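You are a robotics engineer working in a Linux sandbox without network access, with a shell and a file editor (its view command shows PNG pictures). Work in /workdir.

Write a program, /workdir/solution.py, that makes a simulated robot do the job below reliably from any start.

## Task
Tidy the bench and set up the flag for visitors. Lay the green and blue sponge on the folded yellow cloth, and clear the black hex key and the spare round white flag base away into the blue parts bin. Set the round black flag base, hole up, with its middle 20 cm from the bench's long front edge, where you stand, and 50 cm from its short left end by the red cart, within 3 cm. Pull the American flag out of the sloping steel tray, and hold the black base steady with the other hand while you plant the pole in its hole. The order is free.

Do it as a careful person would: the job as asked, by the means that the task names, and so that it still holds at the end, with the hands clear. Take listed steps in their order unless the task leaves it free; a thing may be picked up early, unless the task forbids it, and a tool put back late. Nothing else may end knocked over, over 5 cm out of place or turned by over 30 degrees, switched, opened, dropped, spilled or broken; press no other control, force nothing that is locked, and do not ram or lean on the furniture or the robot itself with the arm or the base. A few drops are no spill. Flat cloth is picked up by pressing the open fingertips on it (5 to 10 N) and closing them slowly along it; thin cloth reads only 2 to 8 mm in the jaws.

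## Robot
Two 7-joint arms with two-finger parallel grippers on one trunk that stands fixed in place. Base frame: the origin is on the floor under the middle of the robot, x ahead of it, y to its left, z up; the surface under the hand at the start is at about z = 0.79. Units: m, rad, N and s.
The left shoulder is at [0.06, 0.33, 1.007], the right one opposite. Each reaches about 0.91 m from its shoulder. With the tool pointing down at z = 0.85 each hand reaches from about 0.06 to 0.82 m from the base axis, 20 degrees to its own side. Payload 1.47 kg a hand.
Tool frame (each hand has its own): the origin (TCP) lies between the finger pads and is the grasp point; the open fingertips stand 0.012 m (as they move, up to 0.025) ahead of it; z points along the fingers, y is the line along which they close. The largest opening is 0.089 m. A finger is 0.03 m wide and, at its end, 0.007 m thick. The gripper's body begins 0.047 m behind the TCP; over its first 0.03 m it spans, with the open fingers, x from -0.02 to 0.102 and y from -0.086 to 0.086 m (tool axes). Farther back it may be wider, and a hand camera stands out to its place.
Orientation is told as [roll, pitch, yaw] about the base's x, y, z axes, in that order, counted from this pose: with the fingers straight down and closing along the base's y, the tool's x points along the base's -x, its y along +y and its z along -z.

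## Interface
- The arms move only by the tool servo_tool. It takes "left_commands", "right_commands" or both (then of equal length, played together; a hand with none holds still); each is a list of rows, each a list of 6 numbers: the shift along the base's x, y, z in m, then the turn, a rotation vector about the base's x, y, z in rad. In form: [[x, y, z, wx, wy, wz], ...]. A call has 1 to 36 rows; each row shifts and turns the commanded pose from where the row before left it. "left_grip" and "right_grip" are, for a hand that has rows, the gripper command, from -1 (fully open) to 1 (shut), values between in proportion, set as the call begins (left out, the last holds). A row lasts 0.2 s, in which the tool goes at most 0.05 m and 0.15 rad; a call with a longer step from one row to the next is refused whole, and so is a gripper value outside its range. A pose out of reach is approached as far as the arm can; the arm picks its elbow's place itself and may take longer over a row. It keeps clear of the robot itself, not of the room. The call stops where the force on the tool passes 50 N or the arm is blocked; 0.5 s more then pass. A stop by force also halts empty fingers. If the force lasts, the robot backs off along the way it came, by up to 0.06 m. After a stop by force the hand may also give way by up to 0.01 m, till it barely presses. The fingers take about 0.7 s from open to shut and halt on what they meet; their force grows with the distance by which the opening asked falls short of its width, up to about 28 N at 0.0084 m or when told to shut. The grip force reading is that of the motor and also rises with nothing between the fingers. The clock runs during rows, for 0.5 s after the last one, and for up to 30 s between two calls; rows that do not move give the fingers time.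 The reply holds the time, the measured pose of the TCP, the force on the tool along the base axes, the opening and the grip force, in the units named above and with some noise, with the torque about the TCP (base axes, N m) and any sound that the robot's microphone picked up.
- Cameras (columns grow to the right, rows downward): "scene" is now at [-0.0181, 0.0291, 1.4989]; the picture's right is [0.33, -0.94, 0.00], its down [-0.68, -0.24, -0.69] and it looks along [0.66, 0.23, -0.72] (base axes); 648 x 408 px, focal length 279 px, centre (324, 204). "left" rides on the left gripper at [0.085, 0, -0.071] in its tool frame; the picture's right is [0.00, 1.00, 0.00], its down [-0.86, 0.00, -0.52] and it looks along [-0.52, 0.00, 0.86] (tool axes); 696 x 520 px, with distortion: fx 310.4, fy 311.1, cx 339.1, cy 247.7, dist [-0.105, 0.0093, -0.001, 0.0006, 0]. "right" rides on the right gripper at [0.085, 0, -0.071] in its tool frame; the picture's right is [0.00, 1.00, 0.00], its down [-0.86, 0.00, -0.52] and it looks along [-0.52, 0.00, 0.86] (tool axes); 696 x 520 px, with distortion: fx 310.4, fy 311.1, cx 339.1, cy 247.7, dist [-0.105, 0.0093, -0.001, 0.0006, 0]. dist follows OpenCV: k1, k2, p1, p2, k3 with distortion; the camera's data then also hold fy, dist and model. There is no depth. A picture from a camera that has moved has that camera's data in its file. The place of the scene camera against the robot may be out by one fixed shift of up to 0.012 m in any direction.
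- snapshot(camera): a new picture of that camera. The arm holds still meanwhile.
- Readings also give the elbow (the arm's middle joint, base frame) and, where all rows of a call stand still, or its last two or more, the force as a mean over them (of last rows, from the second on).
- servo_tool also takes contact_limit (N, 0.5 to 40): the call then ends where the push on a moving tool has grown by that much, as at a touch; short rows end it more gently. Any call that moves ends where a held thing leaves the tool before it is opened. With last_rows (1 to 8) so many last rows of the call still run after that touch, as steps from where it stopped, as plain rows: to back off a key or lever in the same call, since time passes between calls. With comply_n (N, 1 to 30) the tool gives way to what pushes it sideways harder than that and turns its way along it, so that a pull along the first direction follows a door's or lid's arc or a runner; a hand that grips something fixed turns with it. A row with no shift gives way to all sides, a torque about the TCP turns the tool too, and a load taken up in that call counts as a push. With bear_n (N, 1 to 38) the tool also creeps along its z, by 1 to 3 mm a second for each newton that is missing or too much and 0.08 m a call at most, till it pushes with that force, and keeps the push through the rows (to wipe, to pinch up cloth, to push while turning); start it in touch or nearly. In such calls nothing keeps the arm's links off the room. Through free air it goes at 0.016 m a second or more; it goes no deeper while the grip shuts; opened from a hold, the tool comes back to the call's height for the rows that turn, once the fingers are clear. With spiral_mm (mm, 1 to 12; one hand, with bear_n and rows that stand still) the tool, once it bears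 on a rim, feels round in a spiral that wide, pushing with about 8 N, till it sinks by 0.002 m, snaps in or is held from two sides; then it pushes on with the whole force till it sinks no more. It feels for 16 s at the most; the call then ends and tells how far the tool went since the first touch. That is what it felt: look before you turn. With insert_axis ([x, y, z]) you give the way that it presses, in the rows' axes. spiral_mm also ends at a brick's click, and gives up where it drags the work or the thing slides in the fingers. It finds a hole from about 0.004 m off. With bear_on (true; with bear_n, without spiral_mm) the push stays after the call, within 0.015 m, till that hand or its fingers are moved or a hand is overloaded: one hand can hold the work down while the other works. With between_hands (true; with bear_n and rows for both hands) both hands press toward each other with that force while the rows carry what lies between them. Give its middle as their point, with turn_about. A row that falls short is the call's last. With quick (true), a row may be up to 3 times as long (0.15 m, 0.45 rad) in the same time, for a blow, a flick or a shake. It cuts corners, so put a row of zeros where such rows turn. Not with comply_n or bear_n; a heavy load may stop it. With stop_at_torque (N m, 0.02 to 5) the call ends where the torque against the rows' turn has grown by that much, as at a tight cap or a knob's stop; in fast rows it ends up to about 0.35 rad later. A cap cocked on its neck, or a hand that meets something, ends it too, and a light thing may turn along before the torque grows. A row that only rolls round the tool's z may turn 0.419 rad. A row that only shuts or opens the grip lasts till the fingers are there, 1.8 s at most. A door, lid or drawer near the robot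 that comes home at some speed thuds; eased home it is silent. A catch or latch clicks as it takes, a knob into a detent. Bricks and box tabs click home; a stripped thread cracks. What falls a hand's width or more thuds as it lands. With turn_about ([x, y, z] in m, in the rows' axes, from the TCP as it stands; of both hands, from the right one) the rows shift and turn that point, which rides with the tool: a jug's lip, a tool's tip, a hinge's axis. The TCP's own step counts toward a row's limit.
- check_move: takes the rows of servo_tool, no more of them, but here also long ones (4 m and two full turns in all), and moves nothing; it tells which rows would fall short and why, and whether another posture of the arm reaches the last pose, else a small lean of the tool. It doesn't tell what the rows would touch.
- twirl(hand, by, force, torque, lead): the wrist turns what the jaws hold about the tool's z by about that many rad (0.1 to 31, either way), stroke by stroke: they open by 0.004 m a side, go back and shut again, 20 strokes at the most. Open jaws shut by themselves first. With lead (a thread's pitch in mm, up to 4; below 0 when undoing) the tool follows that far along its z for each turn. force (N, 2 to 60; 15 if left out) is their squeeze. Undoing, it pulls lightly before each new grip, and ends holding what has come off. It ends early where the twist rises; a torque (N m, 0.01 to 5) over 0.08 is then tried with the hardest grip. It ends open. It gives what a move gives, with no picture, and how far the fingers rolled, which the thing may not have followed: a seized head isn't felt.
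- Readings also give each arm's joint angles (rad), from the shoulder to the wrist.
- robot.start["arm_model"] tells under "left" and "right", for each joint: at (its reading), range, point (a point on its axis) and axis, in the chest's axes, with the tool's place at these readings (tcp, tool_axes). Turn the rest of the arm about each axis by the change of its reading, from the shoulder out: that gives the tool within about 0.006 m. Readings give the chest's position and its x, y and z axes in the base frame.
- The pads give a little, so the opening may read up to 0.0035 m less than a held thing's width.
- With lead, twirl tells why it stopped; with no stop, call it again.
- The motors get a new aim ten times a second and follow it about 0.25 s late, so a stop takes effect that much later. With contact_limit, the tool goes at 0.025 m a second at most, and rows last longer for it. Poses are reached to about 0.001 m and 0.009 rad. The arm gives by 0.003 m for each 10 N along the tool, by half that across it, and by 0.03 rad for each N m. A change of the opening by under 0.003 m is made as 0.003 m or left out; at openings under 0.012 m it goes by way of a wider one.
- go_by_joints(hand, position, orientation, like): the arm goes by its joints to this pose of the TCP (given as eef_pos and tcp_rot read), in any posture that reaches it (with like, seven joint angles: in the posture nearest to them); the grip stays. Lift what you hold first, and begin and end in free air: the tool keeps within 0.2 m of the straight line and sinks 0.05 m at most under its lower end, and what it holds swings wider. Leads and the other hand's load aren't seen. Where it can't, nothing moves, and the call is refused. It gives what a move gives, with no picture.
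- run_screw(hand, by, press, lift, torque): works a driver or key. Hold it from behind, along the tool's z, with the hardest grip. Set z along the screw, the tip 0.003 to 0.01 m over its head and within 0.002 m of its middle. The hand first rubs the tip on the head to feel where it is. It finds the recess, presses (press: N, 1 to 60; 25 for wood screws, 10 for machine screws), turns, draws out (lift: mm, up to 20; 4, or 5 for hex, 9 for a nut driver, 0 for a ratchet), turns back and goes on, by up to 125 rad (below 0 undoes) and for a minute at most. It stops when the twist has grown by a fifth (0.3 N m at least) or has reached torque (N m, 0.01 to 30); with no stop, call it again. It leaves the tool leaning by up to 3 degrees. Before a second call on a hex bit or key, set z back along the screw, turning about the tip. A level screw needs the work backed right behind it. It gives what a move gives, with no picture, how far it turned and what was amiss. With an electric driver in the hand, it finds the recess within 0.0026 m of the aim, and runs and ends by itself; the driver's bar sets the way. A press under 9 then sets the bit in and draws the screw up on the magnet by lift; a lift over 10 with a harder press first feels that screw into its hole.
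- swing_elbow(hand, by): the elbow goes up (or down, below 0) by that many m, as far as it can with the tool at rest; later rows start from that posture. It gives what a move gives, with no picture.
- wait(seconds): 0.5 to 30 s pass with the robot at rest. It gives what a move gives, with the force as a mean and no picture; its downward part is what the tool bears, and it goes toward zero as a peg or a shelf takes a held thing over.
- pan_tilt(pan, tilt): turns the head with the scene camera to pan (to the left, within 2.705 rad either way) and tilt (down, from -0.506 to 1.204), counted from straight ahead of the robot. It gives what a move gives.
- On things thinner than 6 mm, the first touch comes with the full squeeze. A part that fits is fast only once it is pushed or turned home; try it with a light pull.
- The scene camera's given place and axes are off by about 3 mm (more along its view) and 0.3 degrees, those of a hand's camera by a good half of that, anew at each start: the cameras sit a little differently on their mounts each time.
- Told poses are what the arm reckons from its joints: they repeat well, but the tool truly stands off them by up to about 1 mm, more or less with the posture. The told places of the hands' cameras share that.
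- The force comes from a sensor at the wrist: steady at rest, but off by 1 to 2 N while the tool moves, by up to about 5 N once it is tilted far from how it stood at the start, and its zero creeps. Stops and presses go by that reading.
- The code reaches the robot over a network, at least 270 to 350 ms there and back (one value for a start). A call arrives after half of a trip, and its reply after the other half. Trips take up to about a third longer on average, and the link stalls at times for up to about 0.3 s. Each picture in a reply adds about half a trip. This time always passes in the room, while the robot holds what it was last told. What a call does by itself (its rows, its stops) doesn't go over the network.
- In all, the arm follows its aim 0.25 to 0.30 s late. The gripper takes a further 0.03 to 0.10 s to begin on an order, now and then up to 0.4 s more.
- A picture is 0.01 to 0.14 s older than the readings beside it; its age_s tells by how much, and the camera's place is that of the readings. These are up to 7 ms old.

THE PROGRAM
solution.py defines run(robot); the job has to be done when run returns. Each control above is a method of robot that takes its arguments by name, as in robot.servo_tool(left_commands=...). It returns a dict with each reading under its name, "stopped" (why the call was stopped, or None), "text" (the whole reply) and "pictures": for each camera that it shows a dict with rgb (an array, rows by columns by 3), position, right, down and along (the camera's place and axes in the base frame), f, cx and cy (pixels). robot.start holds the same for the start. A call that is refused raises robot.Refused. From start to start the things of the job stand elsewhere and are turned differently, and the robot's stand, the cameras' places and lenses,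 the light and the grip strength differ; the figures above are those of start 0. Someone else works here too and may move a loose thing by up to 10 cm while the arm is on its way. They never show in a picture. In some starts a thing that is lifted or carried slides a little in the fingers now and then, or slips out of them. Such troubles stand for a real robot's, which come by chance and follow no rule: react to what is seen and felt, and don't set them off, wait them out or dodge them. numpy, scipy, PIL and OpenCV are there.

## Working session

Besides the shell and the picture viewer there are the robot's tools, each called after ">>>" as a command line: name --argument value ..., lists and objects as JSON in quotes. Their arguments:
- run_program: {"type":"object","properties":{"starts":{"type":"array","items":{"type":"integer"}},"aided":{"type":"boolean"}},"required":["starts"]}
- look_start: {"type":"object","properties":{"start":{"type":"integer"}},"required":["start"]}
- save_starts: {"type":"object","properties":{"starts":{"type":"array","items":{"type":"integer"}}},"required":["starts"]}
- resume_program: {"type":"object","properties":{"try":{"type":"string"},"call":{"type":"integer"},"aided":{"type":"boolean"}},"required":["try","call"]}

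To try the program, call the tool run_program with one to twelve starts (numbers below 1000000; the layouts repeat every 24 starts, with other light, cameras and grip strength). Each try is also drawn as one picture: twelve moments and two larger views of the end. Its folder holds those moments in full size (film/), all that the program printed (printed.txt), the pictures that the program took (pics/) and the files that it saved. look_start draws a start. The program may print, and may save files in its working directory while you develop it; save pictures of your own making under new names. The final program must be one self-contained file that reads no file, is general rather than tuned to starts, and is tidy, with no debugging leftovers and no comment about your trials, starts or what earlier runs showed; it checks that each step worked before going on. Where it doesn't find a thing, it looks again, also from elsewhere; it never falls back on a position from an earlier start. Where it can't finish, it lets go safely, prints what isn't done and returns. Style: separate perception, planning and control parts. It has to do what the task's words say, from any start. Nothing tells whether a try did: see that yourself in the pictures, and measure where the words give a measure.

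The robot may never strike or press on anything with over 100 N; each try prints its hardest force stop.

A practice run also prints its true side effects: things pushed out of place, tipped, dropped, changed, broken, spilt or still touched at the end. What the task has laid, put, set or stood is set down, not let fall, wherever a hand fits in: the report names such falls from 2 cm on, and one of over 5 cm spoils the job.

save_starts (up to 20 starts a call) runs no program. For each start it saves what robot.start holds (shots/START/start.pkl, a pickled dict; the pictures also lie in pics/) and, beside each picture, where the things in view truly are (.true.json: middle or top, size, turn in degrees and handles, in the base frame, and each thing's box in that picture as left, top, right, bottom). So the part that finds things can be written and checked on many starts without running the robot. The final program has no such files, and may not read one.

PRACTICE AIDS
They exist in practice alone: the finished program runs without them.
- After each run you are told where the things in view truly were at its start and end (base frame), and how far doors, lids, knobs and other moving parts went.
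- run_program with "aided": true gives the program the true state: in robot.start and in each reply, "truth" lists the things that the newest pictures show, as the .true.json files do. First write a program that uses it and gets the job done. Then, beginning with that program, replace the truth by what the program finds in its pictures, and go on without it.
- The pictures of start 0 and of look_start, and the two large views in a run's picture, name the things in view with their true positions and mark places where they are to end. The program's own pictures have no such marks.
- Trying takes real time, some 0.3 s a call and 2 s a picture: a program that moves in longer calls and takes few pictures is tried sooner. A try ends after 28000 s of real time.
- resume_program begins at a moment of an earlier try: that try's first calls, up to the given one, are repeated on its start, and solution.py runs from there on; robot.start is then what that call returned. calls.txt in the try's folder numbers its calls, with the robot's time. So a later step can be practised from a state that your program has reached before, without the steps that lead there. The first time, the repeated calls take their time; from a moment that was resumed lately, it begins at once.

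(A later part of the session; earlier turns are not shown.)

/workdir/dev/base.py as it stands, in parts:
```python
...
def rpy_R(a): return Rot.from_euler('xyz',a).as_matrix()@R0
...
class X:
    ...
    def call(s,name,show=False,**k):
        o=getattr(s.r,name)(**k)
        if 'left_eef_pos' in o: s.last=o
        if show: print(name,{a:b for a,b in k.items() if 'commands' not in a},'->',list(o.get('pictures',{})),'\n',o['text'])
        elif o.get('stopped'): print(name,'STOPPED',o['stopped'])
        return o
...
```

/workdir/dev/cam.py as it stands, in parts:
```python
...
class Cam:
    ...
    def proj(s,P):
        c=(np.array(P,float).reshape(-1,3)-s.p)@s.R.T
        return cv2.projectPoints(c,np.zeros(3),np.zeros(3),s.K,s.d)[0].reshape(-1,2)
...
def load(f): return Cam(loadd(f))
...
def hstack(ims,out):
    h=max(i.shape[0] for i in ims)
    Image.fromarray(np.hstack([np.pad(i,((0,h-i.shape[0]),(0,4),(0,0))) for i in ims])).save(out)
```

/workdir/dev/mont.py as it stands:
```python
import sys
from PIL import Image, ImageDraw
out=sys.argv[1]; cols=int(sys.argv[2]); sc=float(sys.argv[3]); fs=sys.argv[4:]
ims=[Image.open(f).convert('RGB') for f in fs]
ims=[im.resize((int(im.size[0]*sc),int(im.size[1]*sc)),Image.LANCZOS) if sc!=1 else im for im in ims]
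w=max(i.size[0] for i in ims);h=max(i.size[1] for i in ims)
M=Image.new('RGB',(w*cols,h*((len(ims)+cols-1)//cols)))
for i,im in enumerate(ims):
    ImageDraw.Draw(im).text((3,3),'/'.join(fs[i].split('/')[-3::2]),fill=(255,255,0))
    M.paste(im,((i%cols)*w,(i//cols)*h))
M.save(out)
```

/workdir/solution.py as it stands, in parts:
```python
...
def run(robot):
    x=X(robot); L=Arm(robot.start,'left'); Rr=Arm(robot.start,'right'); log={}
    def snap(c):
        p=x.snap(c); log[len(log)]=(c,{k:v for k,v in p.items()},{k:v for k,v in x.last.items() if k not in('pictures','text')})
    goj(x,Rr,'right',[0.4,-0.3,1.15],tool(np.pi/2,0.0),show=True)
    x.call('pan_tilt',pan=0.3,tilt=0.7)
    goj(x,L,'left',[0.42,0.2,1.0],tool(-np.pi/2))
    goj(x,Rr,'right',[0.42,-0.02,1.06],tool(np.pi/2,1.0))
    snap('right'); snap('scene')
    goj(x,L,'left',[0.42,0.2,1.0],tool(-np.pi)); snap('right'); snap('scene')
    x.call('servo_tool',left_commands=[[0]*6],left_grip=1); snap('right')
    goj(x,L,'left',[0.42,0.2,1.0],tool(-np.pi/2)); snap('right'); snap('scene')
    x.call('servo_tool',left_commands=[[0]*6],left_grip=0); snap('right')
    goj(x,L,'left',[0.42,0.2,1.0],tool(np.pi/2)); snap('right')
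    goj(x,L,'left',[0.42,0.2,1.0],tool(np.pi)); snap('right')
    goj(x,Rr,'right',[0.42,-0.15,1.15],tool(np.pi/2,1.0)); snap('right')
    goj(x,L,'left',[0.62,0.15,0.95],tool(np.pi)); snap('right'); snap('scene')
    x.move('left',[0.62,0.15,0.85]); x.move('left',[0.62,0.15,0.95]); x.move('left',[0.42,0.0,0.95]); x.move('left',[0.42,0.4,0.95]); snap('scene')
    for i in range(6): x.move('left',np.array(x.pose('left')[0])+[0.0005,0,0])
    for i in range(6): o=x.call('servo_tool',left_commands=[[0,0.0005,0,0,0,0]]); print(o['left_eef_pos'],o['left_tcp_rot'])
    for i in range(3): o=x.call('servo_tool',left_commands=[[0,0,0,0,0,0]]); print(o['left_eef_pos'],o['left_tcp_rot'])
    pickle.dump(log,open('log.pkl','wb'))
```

View /tmp/a.png

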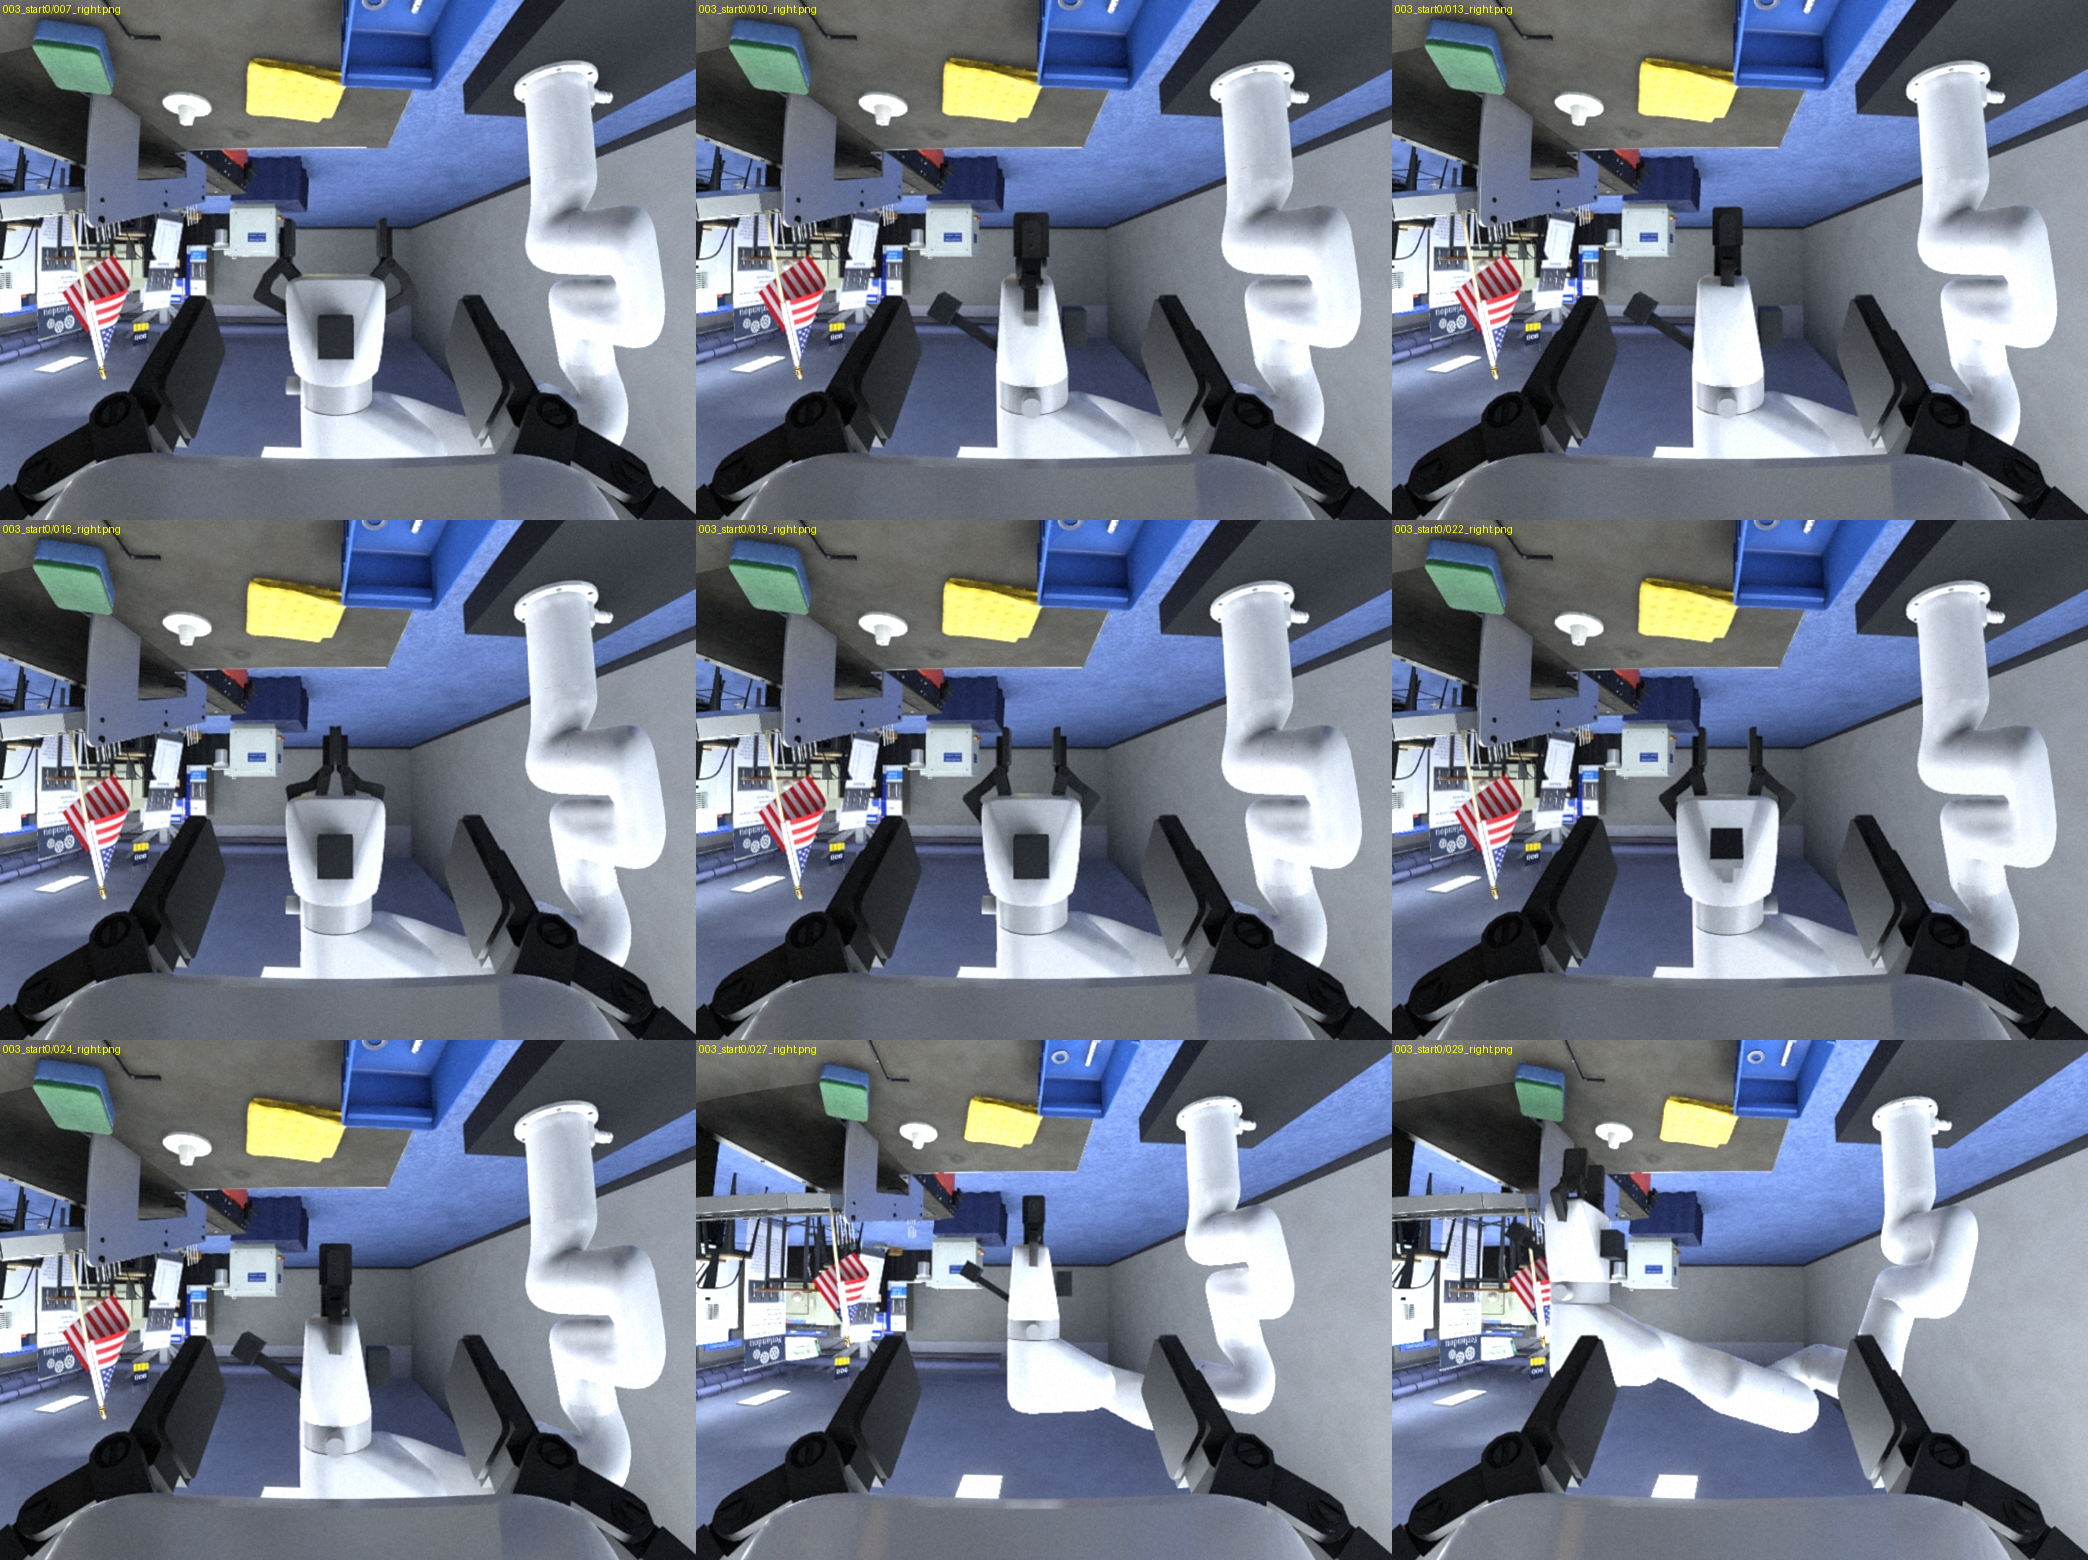

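```bash
cd /workdir/dev; cat > /tmp/g.py <<'EOF'
import sys; sys.path.insert(0,'/workdir/dev')
from cam import *
from base import *
log=pickle.load(open('/workdir/runs/003_start0/log.pkl','rb'))
def view(i,ax):
    c,p,st=log[i]; cam=Cam(p); P=np.array(st['left_eef_pos']); R=rpy_R(st['left_tcp_rot'])
    a,z=np.meshgrid(np.arange(-.11,.125,.0005),np.arange(-.24,.04,.0005))
    W=P+a[...,None]*R[:,ax]+z[...,None]*R[:,2]
    uv=cam.proj(W.reshape(-1,3)).reshape(*a.shape,2).astype(np.float32)
    im=cv2.remap(cam.rgb,uv[...,0],uv[...,1],cv2.INTER_CUBIC); im=(255*(im/255.)**.7).astype(np.uint8)
    for v in range(-100,125,20): X=int((v+110)*2); im[::4,X]=(255,0,0); cv2.putText(im,str(v),(X-12,12),0,.35,(255,0,0))
    for v in range(-220,40,20): Y=int((v+240)*2); im[Y,::4]=(255,0,0); cv2.putText(im,str(v),(0,Y),0,.35,(255,0,0))
    return im
print([(i,l[0]) for i,l in log.items()])
hstack([view(4,0),view(0,1),view(7,1),view(5,1)],'/tmp/a.png')
EOF
python3 /tmp/g.py
```

```text
[(0, 'right'), (1, 'scene'), (2, 'right'), (3, 'scene'), (4, 'right'), (5, 'right'), (6, 'scene'), (7, 'right'), (8, 'right'), (9, 'right'), (10, 'right'), (11, 'right'), (12, 'scene'), (13, 'scene')]
```

View /tmp/a.png

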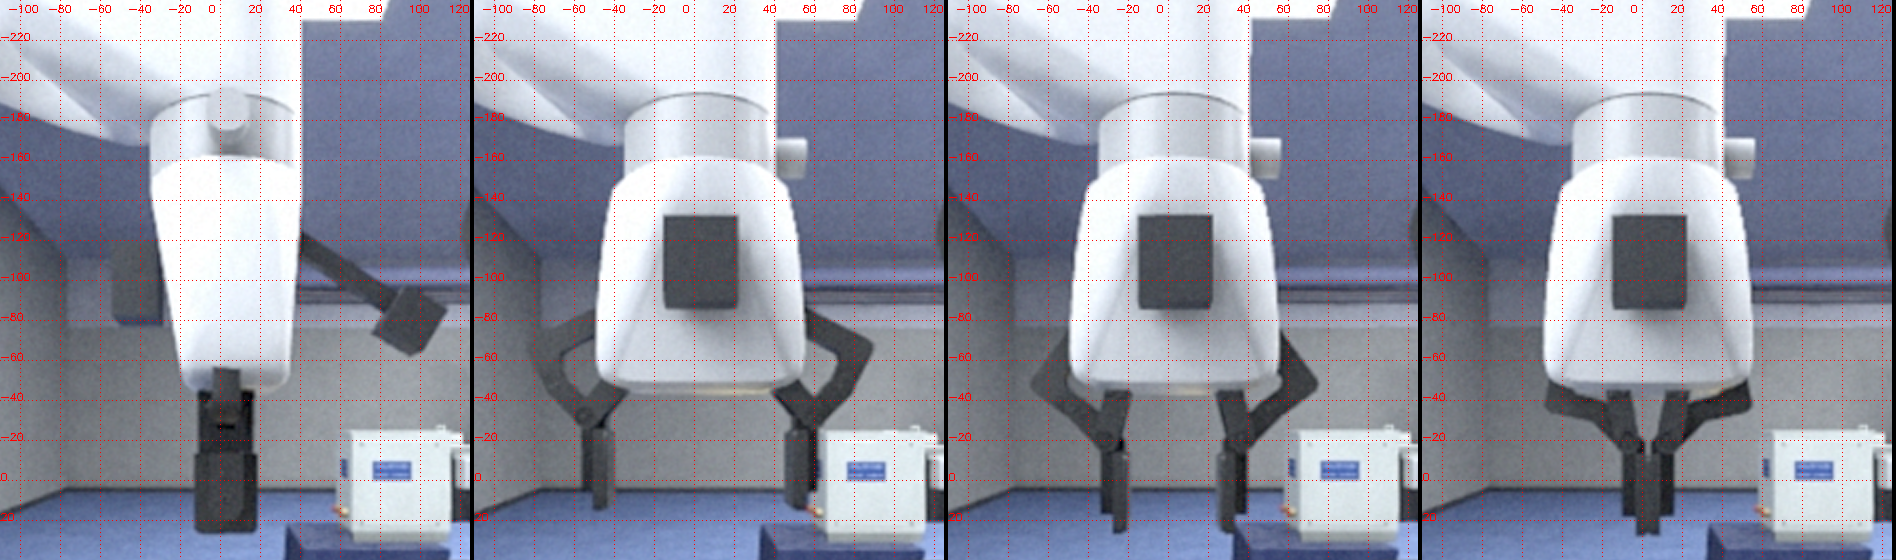

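```bash
cd /workdir/dev; cat > /tmp/o.py <<'EOF'
import sys; sys.path.insert(0,'/workdir/dev')
from cam import *
def truth(s):
    T={}
    for c in ['scene','left','right']:
        for t in json.load(open(f'/workdir/shots/{s}/pics/000_{c}.true.json'))['things']: T[t['name']]=t
    return T
rows=[]
for s,c in [(0,'left'),(4,'scene'),(5,'right'),(10,'left'),(7,'right'),(2,'scene')]:
    b=truth(s)['demo bench']['top']; cam=load(f'/workdir/shots/{s}/pics/000_{c}')
    y,x=np.meshgrid(b[1]+.80-np.arange(0,1.6,.0016),b[0]+.45-np.arange(0,.92,.0016))
    uv=cam.proj(np.c_[x.ravel(),y.ravel(),np.full(x.size,.79)]).reshape(*x.shape,2).astype(np.float32)
    im=cv2.remap(cam.rgb,uv[...,0],uv[...,1],cv2.INTER_LINEAR)
    for k in range(-1,15): X=int((.12+k*.1)/.0016); im[::6,X]=(255,0,0); cv2.putText(im,f'{-k*.1:.1f}',(X-12,12),0,.35,(255,255,0))
    for k in range(0,9): Y=int((.82-k*.1)/.0016); im[Y,::6]=(255,0,0); cv2.putText(im,f'{k*.1:.1f}',(0,Y),0,.35,(255,255,0))
    rows.append(im)
Image.fromarray(np.vstack([np.hstack(rows[i:i+2]) for i in (0,2,4)])).save('/tmp/a.png')
EOF
python3 /tmp/o.py
```

```text
(no output)
```

View /tmp/a.png

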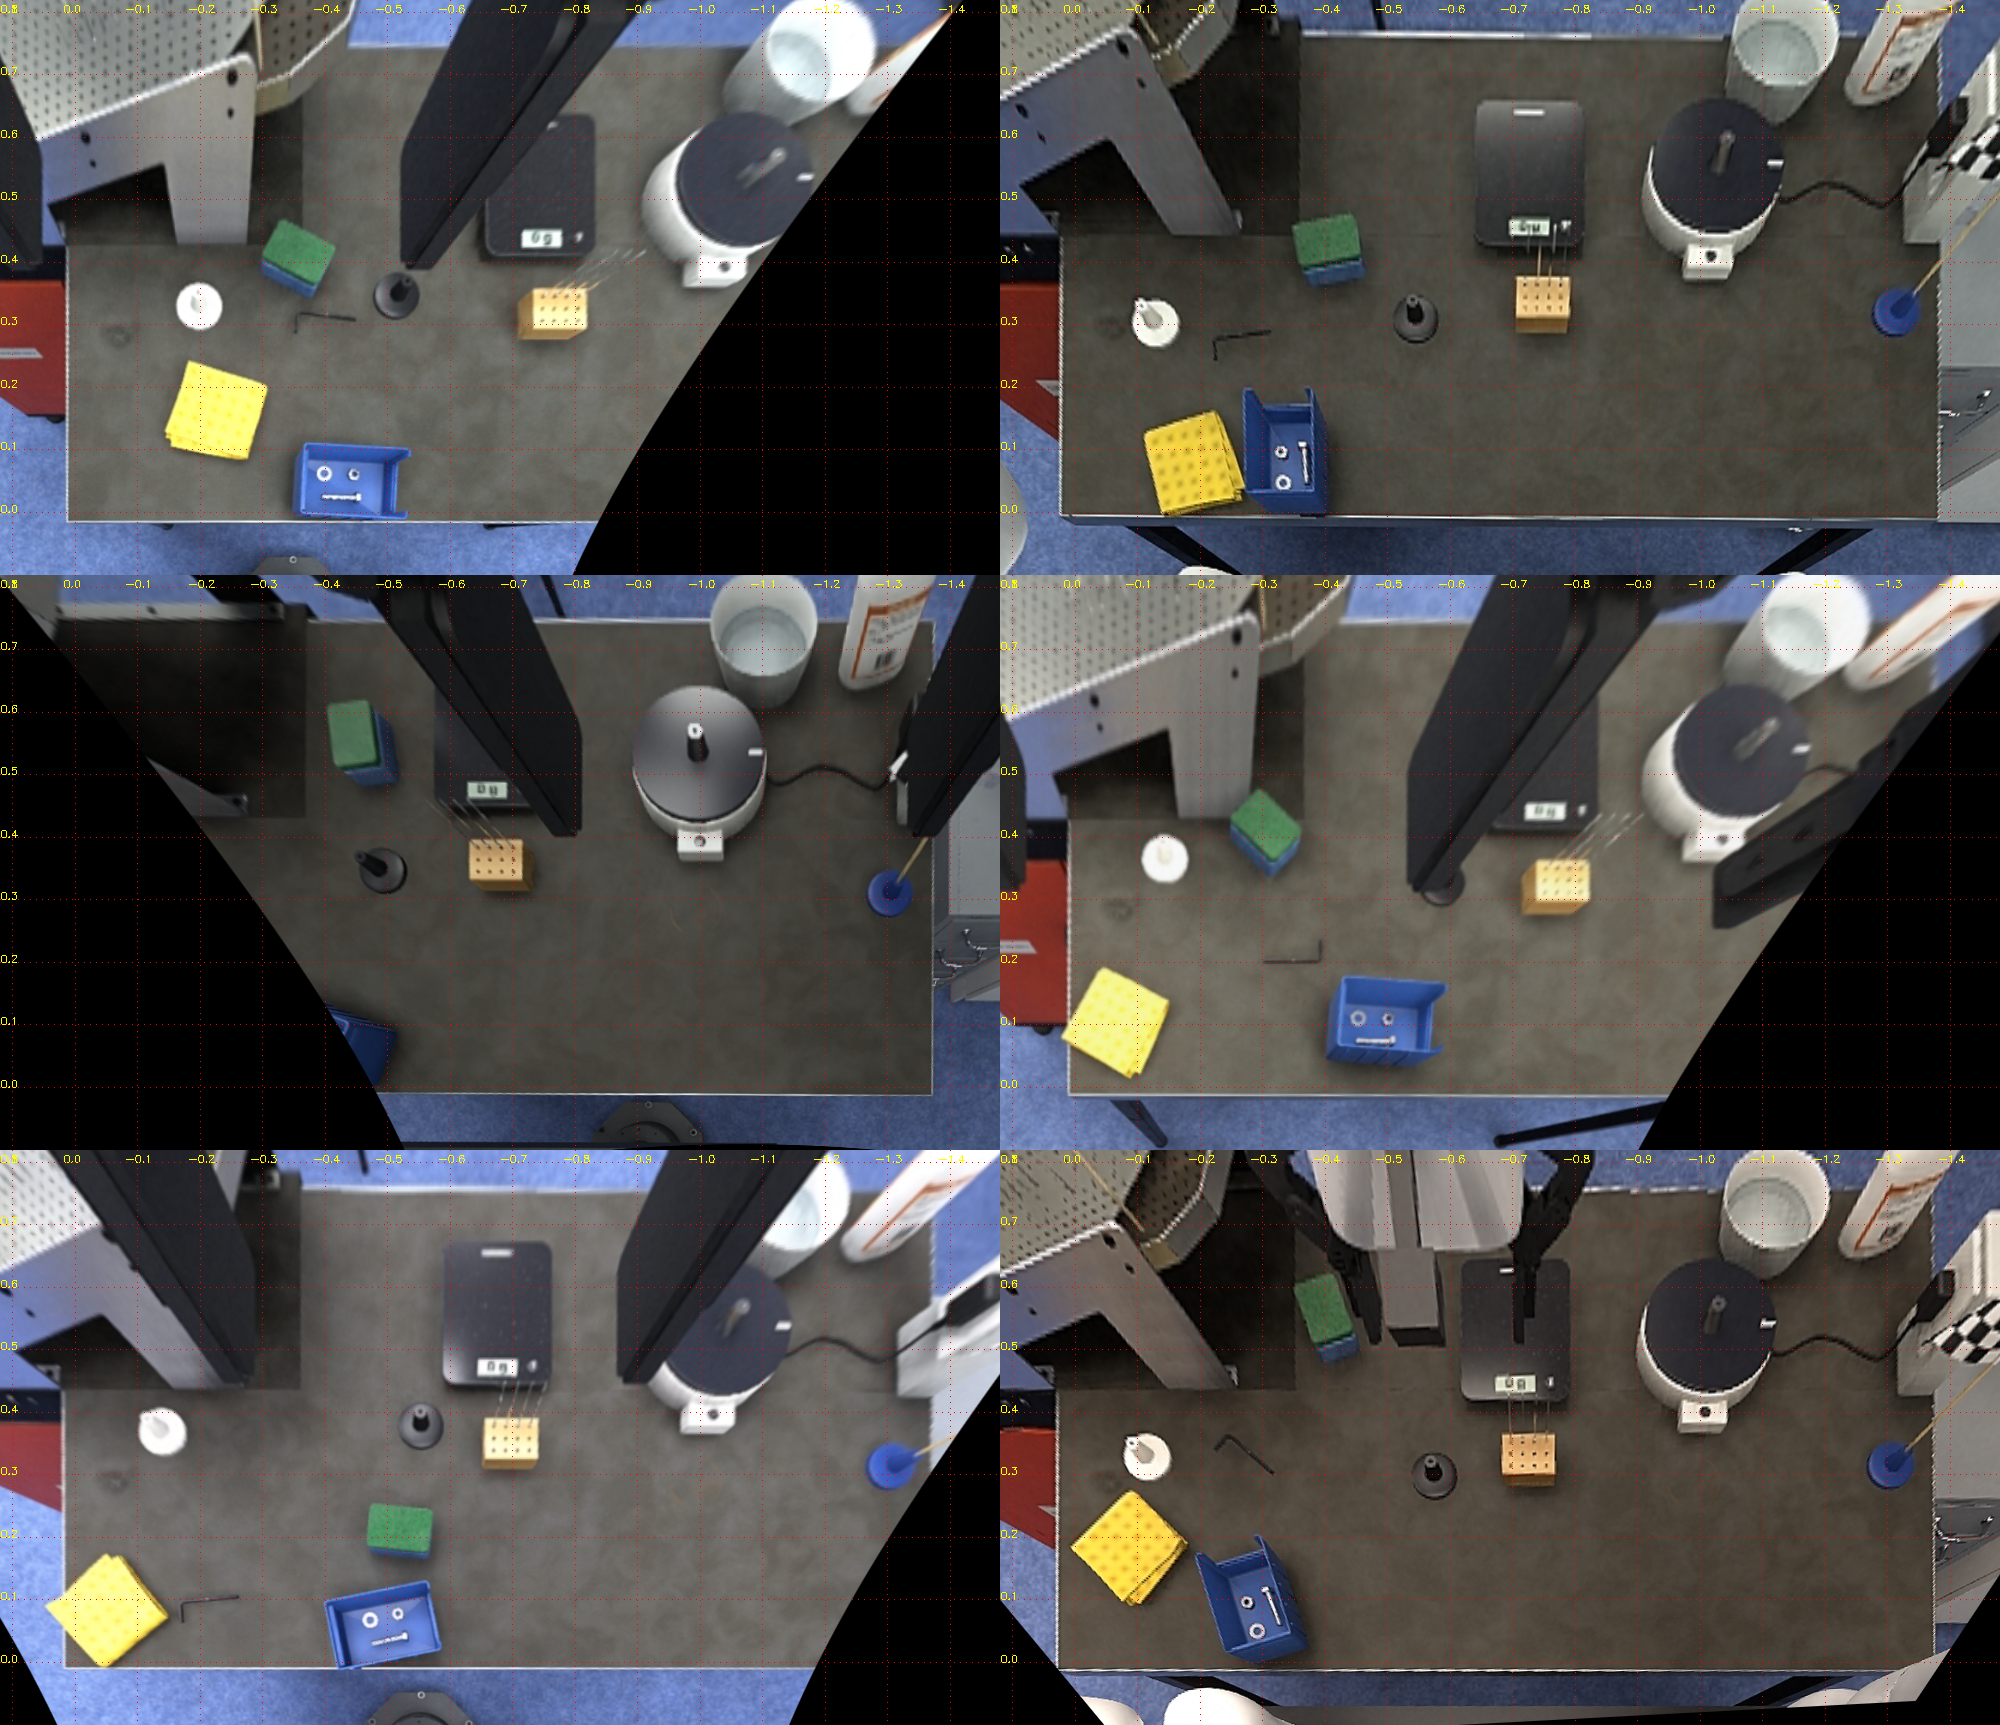

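```bash
cd /workdir/dev; cat > /tmp/c.py <<'EOF'
import sys; sys.path.insert(0,'/workdir/dev')
from cam import *
np.set_printoptions(precision=2,suppress=True,linewidth=200)
S={}
for s in range(12):
  for c in ['scene','left','right']:
    cam=load(f'/workdir/shots/{s}/pics/000_{c}'); T=json.load(open(f'/workdir/shots/{s}/pics/000_{c}.true.json'))['things']
    b=[t for t in json.load(open(f'/workdir/shots/{s}/pics/000_left.true.json'))['things'] if t['name']=='demo bench'][0]['top']
    def samp(P,r,n=7):
        g=np.linspace(-r,r,n); X,Y=np.meshgrid(g,g); uv=cam.proj(np.c_[P[0]+X.ravel(),P[1]+Y.ravel(),np.full(n*n,P[2])]).round().astype(int)
        h,w=cam.rgb.shape[:2]; ok=(uv[:,0]>=0)&(uv[:,0]<w)&(uv[:,1]>=0)&(uv[:,1]<h)
        if ok.mean()<.5: return None
        return np.median(cam.rgb[uv[ok,1],uv[ok,0]],0)
    ref=samp([b[0]-.17,b[1]+.1,.79],.19,30)
    if ref is None: continue
    def add(n,P,r):
        v=samp(P,r)
        if v is None: return
        L=np.log((v+8)/(ref+8)); S.setdefault((n,c=='scene'),[]).append([L.mean(),L[0]-L[1],L[2]-L[1]])
    S.setdefault(('ref',c=='scene'),[]).append(ref)
    for t in T:
        if 'box' not in t: continue
        P=np.array(t['centre']); n=t['name']
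        if n=='sponge': add(n,[*P[:2],.822],.015)
        if 'cloth' in n and 'fold' in n: add('cloth',P,.04)
        if n=='parts bin': add('bin',P,.035)
        if n=='flag desk stand': add('white' if P[1]-b[1]>.38 else 'black',[*P[:2],.798],.022)
        if n=='small american flag': add('pole',P+np.array([0,-.26,-.966])*.03,0.0001)
    add('floor',[b[0]-.42,b[1]+.62,.79],.02)
for k,v in sorted(S.items()): print(k,len(v),*np.percentile(v,[0,15,50,85,100],axis=0).T)
EOF
python3 /tmp/c.py; cd ..; python3 dev/mont.py /tmp/a.png 3 1 shots/{6,7,8,9,10,11}/pics/000_left.png
```

```text
('bin', False) 22 [0.01 0.13 0.24 0.29 0.33] [-0.41 -0.36 -0.28 -0.24 -0.2 ] [0.43 0.47 0.52 0.56 0.61]
('bin', True) 12 [0.02 0.05 0.15 0.21 0.26] [-0.37 -0.32 -0.3  -0.27 -0.25] [0.47 0.49 0.55 0.57 0.58]
('black', False) 24 [-0.71 -0.5  -0.26 -0.1  -0.03] [-0.06 -0.04 -0.02 -0.01  0.  ] [0.07 0.09 0.1  0.12 0.14]
('black', True) 12 [-0.44 -0.38 -0.19 -0.11 -0.02] [-0.05 -0.04 -0.03 -0.01 -0.01] [0.05 0.06 0.09 0.11 0.12]
('cloth', False) 22 [0.61 0.63 0.67 0.72 0.75] [-0.1  -0.05 -0.02  0.01  0.03] [-1.03 -0.81 -0.64 -0.5  -0.29]
('cloth', True) 12 [0.64 0.7  0.73 0.74 0.76] [-0.02  0.03  0.11  0.12  0.13] [-1.04 -1.02 -0.96 -0.9  -0.87]
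('floor', False) 21 [0.17 0.34 0.4  0.49 0.51] [-0.2  -0.19 -0.18 -0.17 -0.17] [0.38 0.4  0.41 0.42 0.43]
('floor', True) 12 [0.12 0.18 0.3  0.35 0.55] [-0.21 -0.2  -0.2  -0.18 -0.16] [0.4  0.41 0.41 0.43 0.44]
('pole', False) 14 [-0.05  0.36  0.61  0.71  0.75] [-0.09 -0.02  0.    0.03  0.04] [-0.09 -0.07 -0.06  0.01  0.23]
('pole', True) 11 [-0.27  0.21  0.5   0.79  0.9 ] [-0.04 -0.02 -0.    0.01  0.02] [-0.1  -0.08 -0.05 -0.02  0.08]
('ref', False) 24 [ 67.    86.   101.   108.55 119.  ] [ 66.    83.35  96.5  105.   116.  ] [ 60.    72.45  84.5  102.   107.  ]
('ref', True) 12 [63.   65.65 72.5  84.7  87.  ] [61.   64.3  72.   78.35 81.  ] [54.   59.   64.   69.35 73.  ]
('sponge', False) 24 [-0.96 -0.06  0.06  0.14  0.28] [-0.61 -0.53 -0.49 -0.45 -0.04] [-0.34 -0.3  -0.27 -0.25  0.08]
('sponge', True) 12 [-0.06  0.01  0.08  0.13  0.17] [-0.56 -0.52 -0.47 -0.44 -0.44] [-0.35 -0.31 -0.27 -0.25 -0.24]
('white', False) 22 [0.67 0.84 0.91 1.02 1.07] [-0.1  -0.06 -0.04 -0.    0.03] [0.02 0.06 0.09 0.11 0.14]
('white', True) 12 [0.97 1.01 1.08 1.12 1.15] [-0.05 -0.04 -0.02 -0.01  0.  ] [0.02 0.03 0.04 0.06 0.07]
```

View /tmp/a.png

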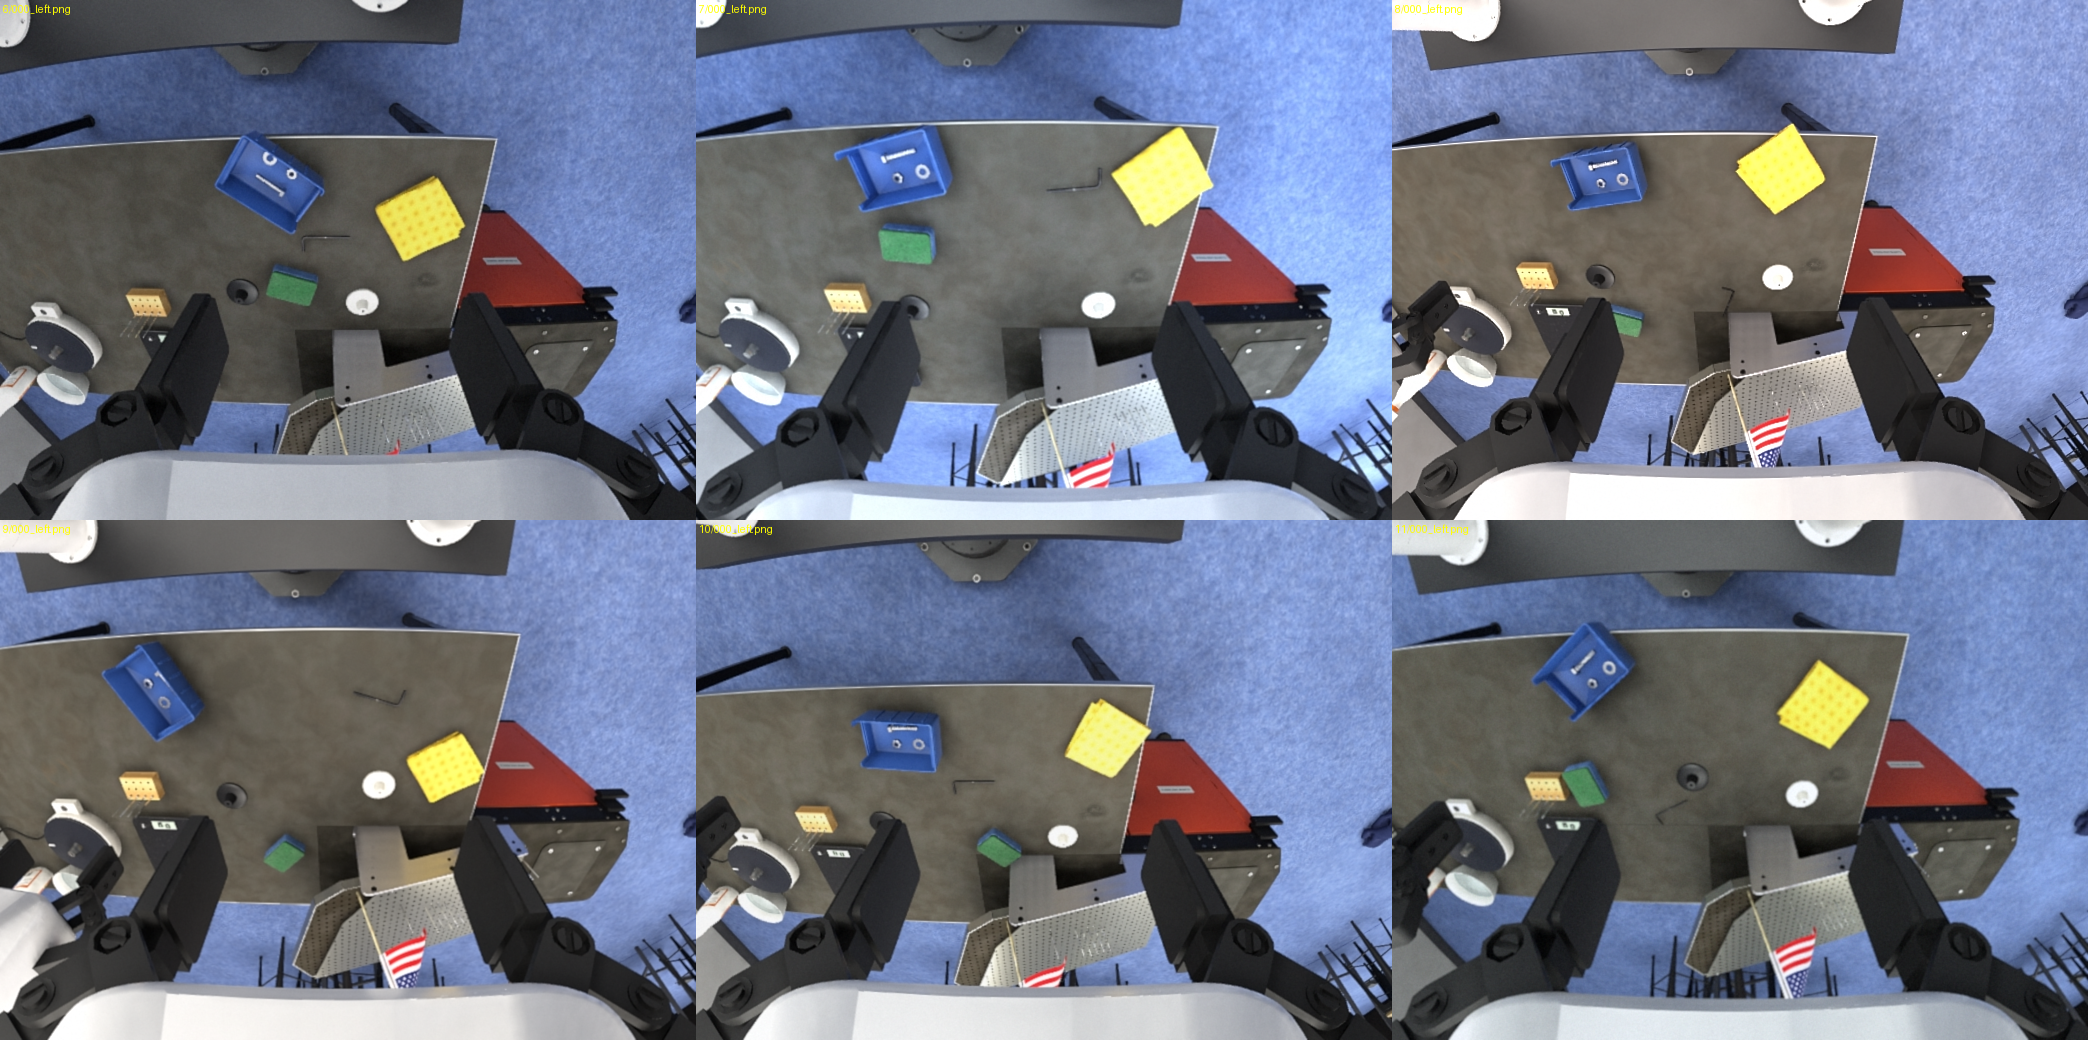

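```bash
cd /workdir/dev; python3 -c "
from cam import *
from base import *
np.set_printoptions(precision=4,suppress=True,linewidth=200)
for s in range(12):
    st=pickle.load(open(f'../shots/{s}/start.pkl','rb'))
    for h in ('left','right'):
        p=st['pictures'][h]; R=rpy_R(st[h+'_tcp_rot']); print(s,h,(p['position']-np.array(st[h+'_eef_pos']))@R,p['along']@R,p['right']@R,p['f'],p['cx'],p['cy'],p['dist'][:2])
ims=[]
for s in (0,6,7,10):
    st=pickle.load(open(f'../shots/{s}/start.pkl','rb')); h='left'; c=Cam(st['pictures'][h]); R=rpy_R(st[h+'_tcp_rot']); P=np.array(st[h+'_eef_pos'])
    im=cv2.resize((255*(c.rgb/255.)**.6).astype(np.uint8)[260:500,130:560],None,fx=2.3,fy=2.3,interpolation=cv2.INTER_CUBIC)
    pts=[(x,y*w,z) for x in(-.015,.015) for y in (-1,1) for w in (.0445,.0505) for z in (.012,-.026)]+[(.031,y,-.047) for y in (-.03,0,.03)]
    for u in c.proj(P+np.array(pts)@R.T): cv2.circle(im,(int((u[0]-129.5)*2.3),int((u[1]-259.5)*2.3)),2,(255,0,0),-1)
    ims.append(im)
Image.fromarray(np.vstack([np.hstack(ims[:2]),np.hstack(ims[2:])])).save('/tmp/a.png')
"
```

```text
0 left [ 0.0848 -0.0005 -0.0701] [-0.5163 -0.002   0.8564] [-0.0012  1.      0.0016] 310.4 339.1 247.7 [-0.105   0.0093]
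0 right [ 0.0857  0.0006 -0.0707] [-0.5158 -0.0019  0.8567] [-0.0014  1.      0.0013] 310.4 339.1 247.7 [-0.105   0.0093]
1 left [ 0.0858  0.0007 -0.07  ] [-0.516  -0.0002  0.8566] [-0.0013  1.     -0.0004] 310.4 339.1 247.7 [-0.105   0.0093]
1 right [ 0.084  -0.001  -0.0708] [-0.5173  0.0011  0.8558] [-0.0003  1.     -0.0014] 310.4 339.1 247.7 [-0.105   0.0093]
2 left [ 0.0851  0.0008 -0.0699] [-0.5172 -0.0001  0.8558] [-0.0003  1.     -0.0001] 310.4 339.1 247.7 [-0.105   0.0093]
2 right [ 0.0844 -0.0016 -0.0709] [-0.5177 -0.0001  0.8556] [-0.001   1.     -0.0005] 310.4 339.1 247.7 [-0.105   0.0093]
3 left [ 0.0843  0.0001 -0.07  ] [-0.5168 -0.0008  0.8561] [-0.001   1.      0.0004] 310.4 339.1 247.7 [-0.105   0.0093]
3 right [ 0.0863 -0.0004 -0.0707] [-0.5169 -0.0003  0.8561] [-0.0015  1.     -0.0006] 310.4 339.1 247.7 [-0.105   0.0093]
4 left [ 0.0843 -0.0006 -0.0696] [-0.5172  0.0001  0.8558] [0.0012 1.     0.0006] 310.4 339.1 247.7 [-0.105   0.0093]
4 right [ 0.0861  0.0009 -0.0708] [-0.5172  0.      0.8558] [0.0007 1.     0.0003] 310.4 339.1 247.7 [-0.105   0.0093]
5 left [ 0.0859  0.0002 -0.0701] [-0.5159 -0.0025  0.8566] [-0.002   1.      0.0018] 310.4 339.1 247.7 [-0.105   0.0093]
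5 right [ 0.0837  0.0005 -0.0705] [-0.5173 -0.0008  0.8558] [-0.0003  1.      0.0007] 310.4 339.1 247.7 [-0.105   0.0093]
6 left [ 0.0846  0.0001 -0.0703] [-0.5157 -0.0026  0.8568] [-0.002   1.      0.0019] 310.4 339.1 247.7 [-0.105   0.0093]
6 right [ 0.0861  0.0005 -0.0709] [-0.5147 -0.0023  0.8574] [-0.0019  1.      0.0015] 310.4 339.1 247.7 [-0.105   0.0093]
7 left [ 0.0853  0.0007 -0.07  ] [-0.5174 -0.0014  0.8558] [-0.0002  1.      0.0016] 310.4 339.1 247.7 [-0.105   0.0093]
7 right [ 0.0845 -0.0015 -0.0705] [-0.5179 -0.001   0.8555] [0.0002 1.     0.0013] 310.4 339.1 247.7 [-0.105   0.0093]
8 left [ 0.0853 -0.0003 -0.0701] [-0.5163 -0.0007  0.8564] [0.0002 1.     0.001 ] 310.4 339.1 247.7 [-0.105   0.0093]
8 right [ 0.084   0.0005 -0.0707] [-0.5169  0.0006  0.8561] [ 0.0009  1.     -0.0003] 310.4 339.1 247.7 [-0.105   0.0093]
9 left [ 0.0847 -0.0006 -0.0699] [-0.5175 -0.0006  0.8557] [-0.0003  1.      0.0006] 310.4 339.1 247.7 [-0.105   0.0093]
9 right [ 0.0855  0.0012 -0.0706] [-0.5182  0.0004  0.8552] [0.0008 1.     0.0001] 310.4 339.1 247.7 [-0.105   0.0093]
10 left [ 0.0845 -0.0005 -0.0698] [-0.5178  0.0004  0.8555] [0.0015 1.     0.0005] 310.4 339.1 247.7 [-0.105   0.0093]
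10 right [ 0.0866  0.0001 -0.0706] [-0.517  -0.0015  0.8559] [0.     1.     0.0017] 310.4 339.1 247.7 [-0.105   0.0093]
11 left [ 0.0846 -0.0005 -0.0699] [-0.5172 -0.0011  0.8559] [0.0001 1.     0.0014] 310.4 339.1 247.7 [-0.105   0.0093]
11 right [ 0.0863  0.0004 -0.0707] [-0.5171 -0.0009  0.856 ] [-0.0002  1.      0.001 ] 310.4 339.1 247.7 [-0.105   0.0093]
```

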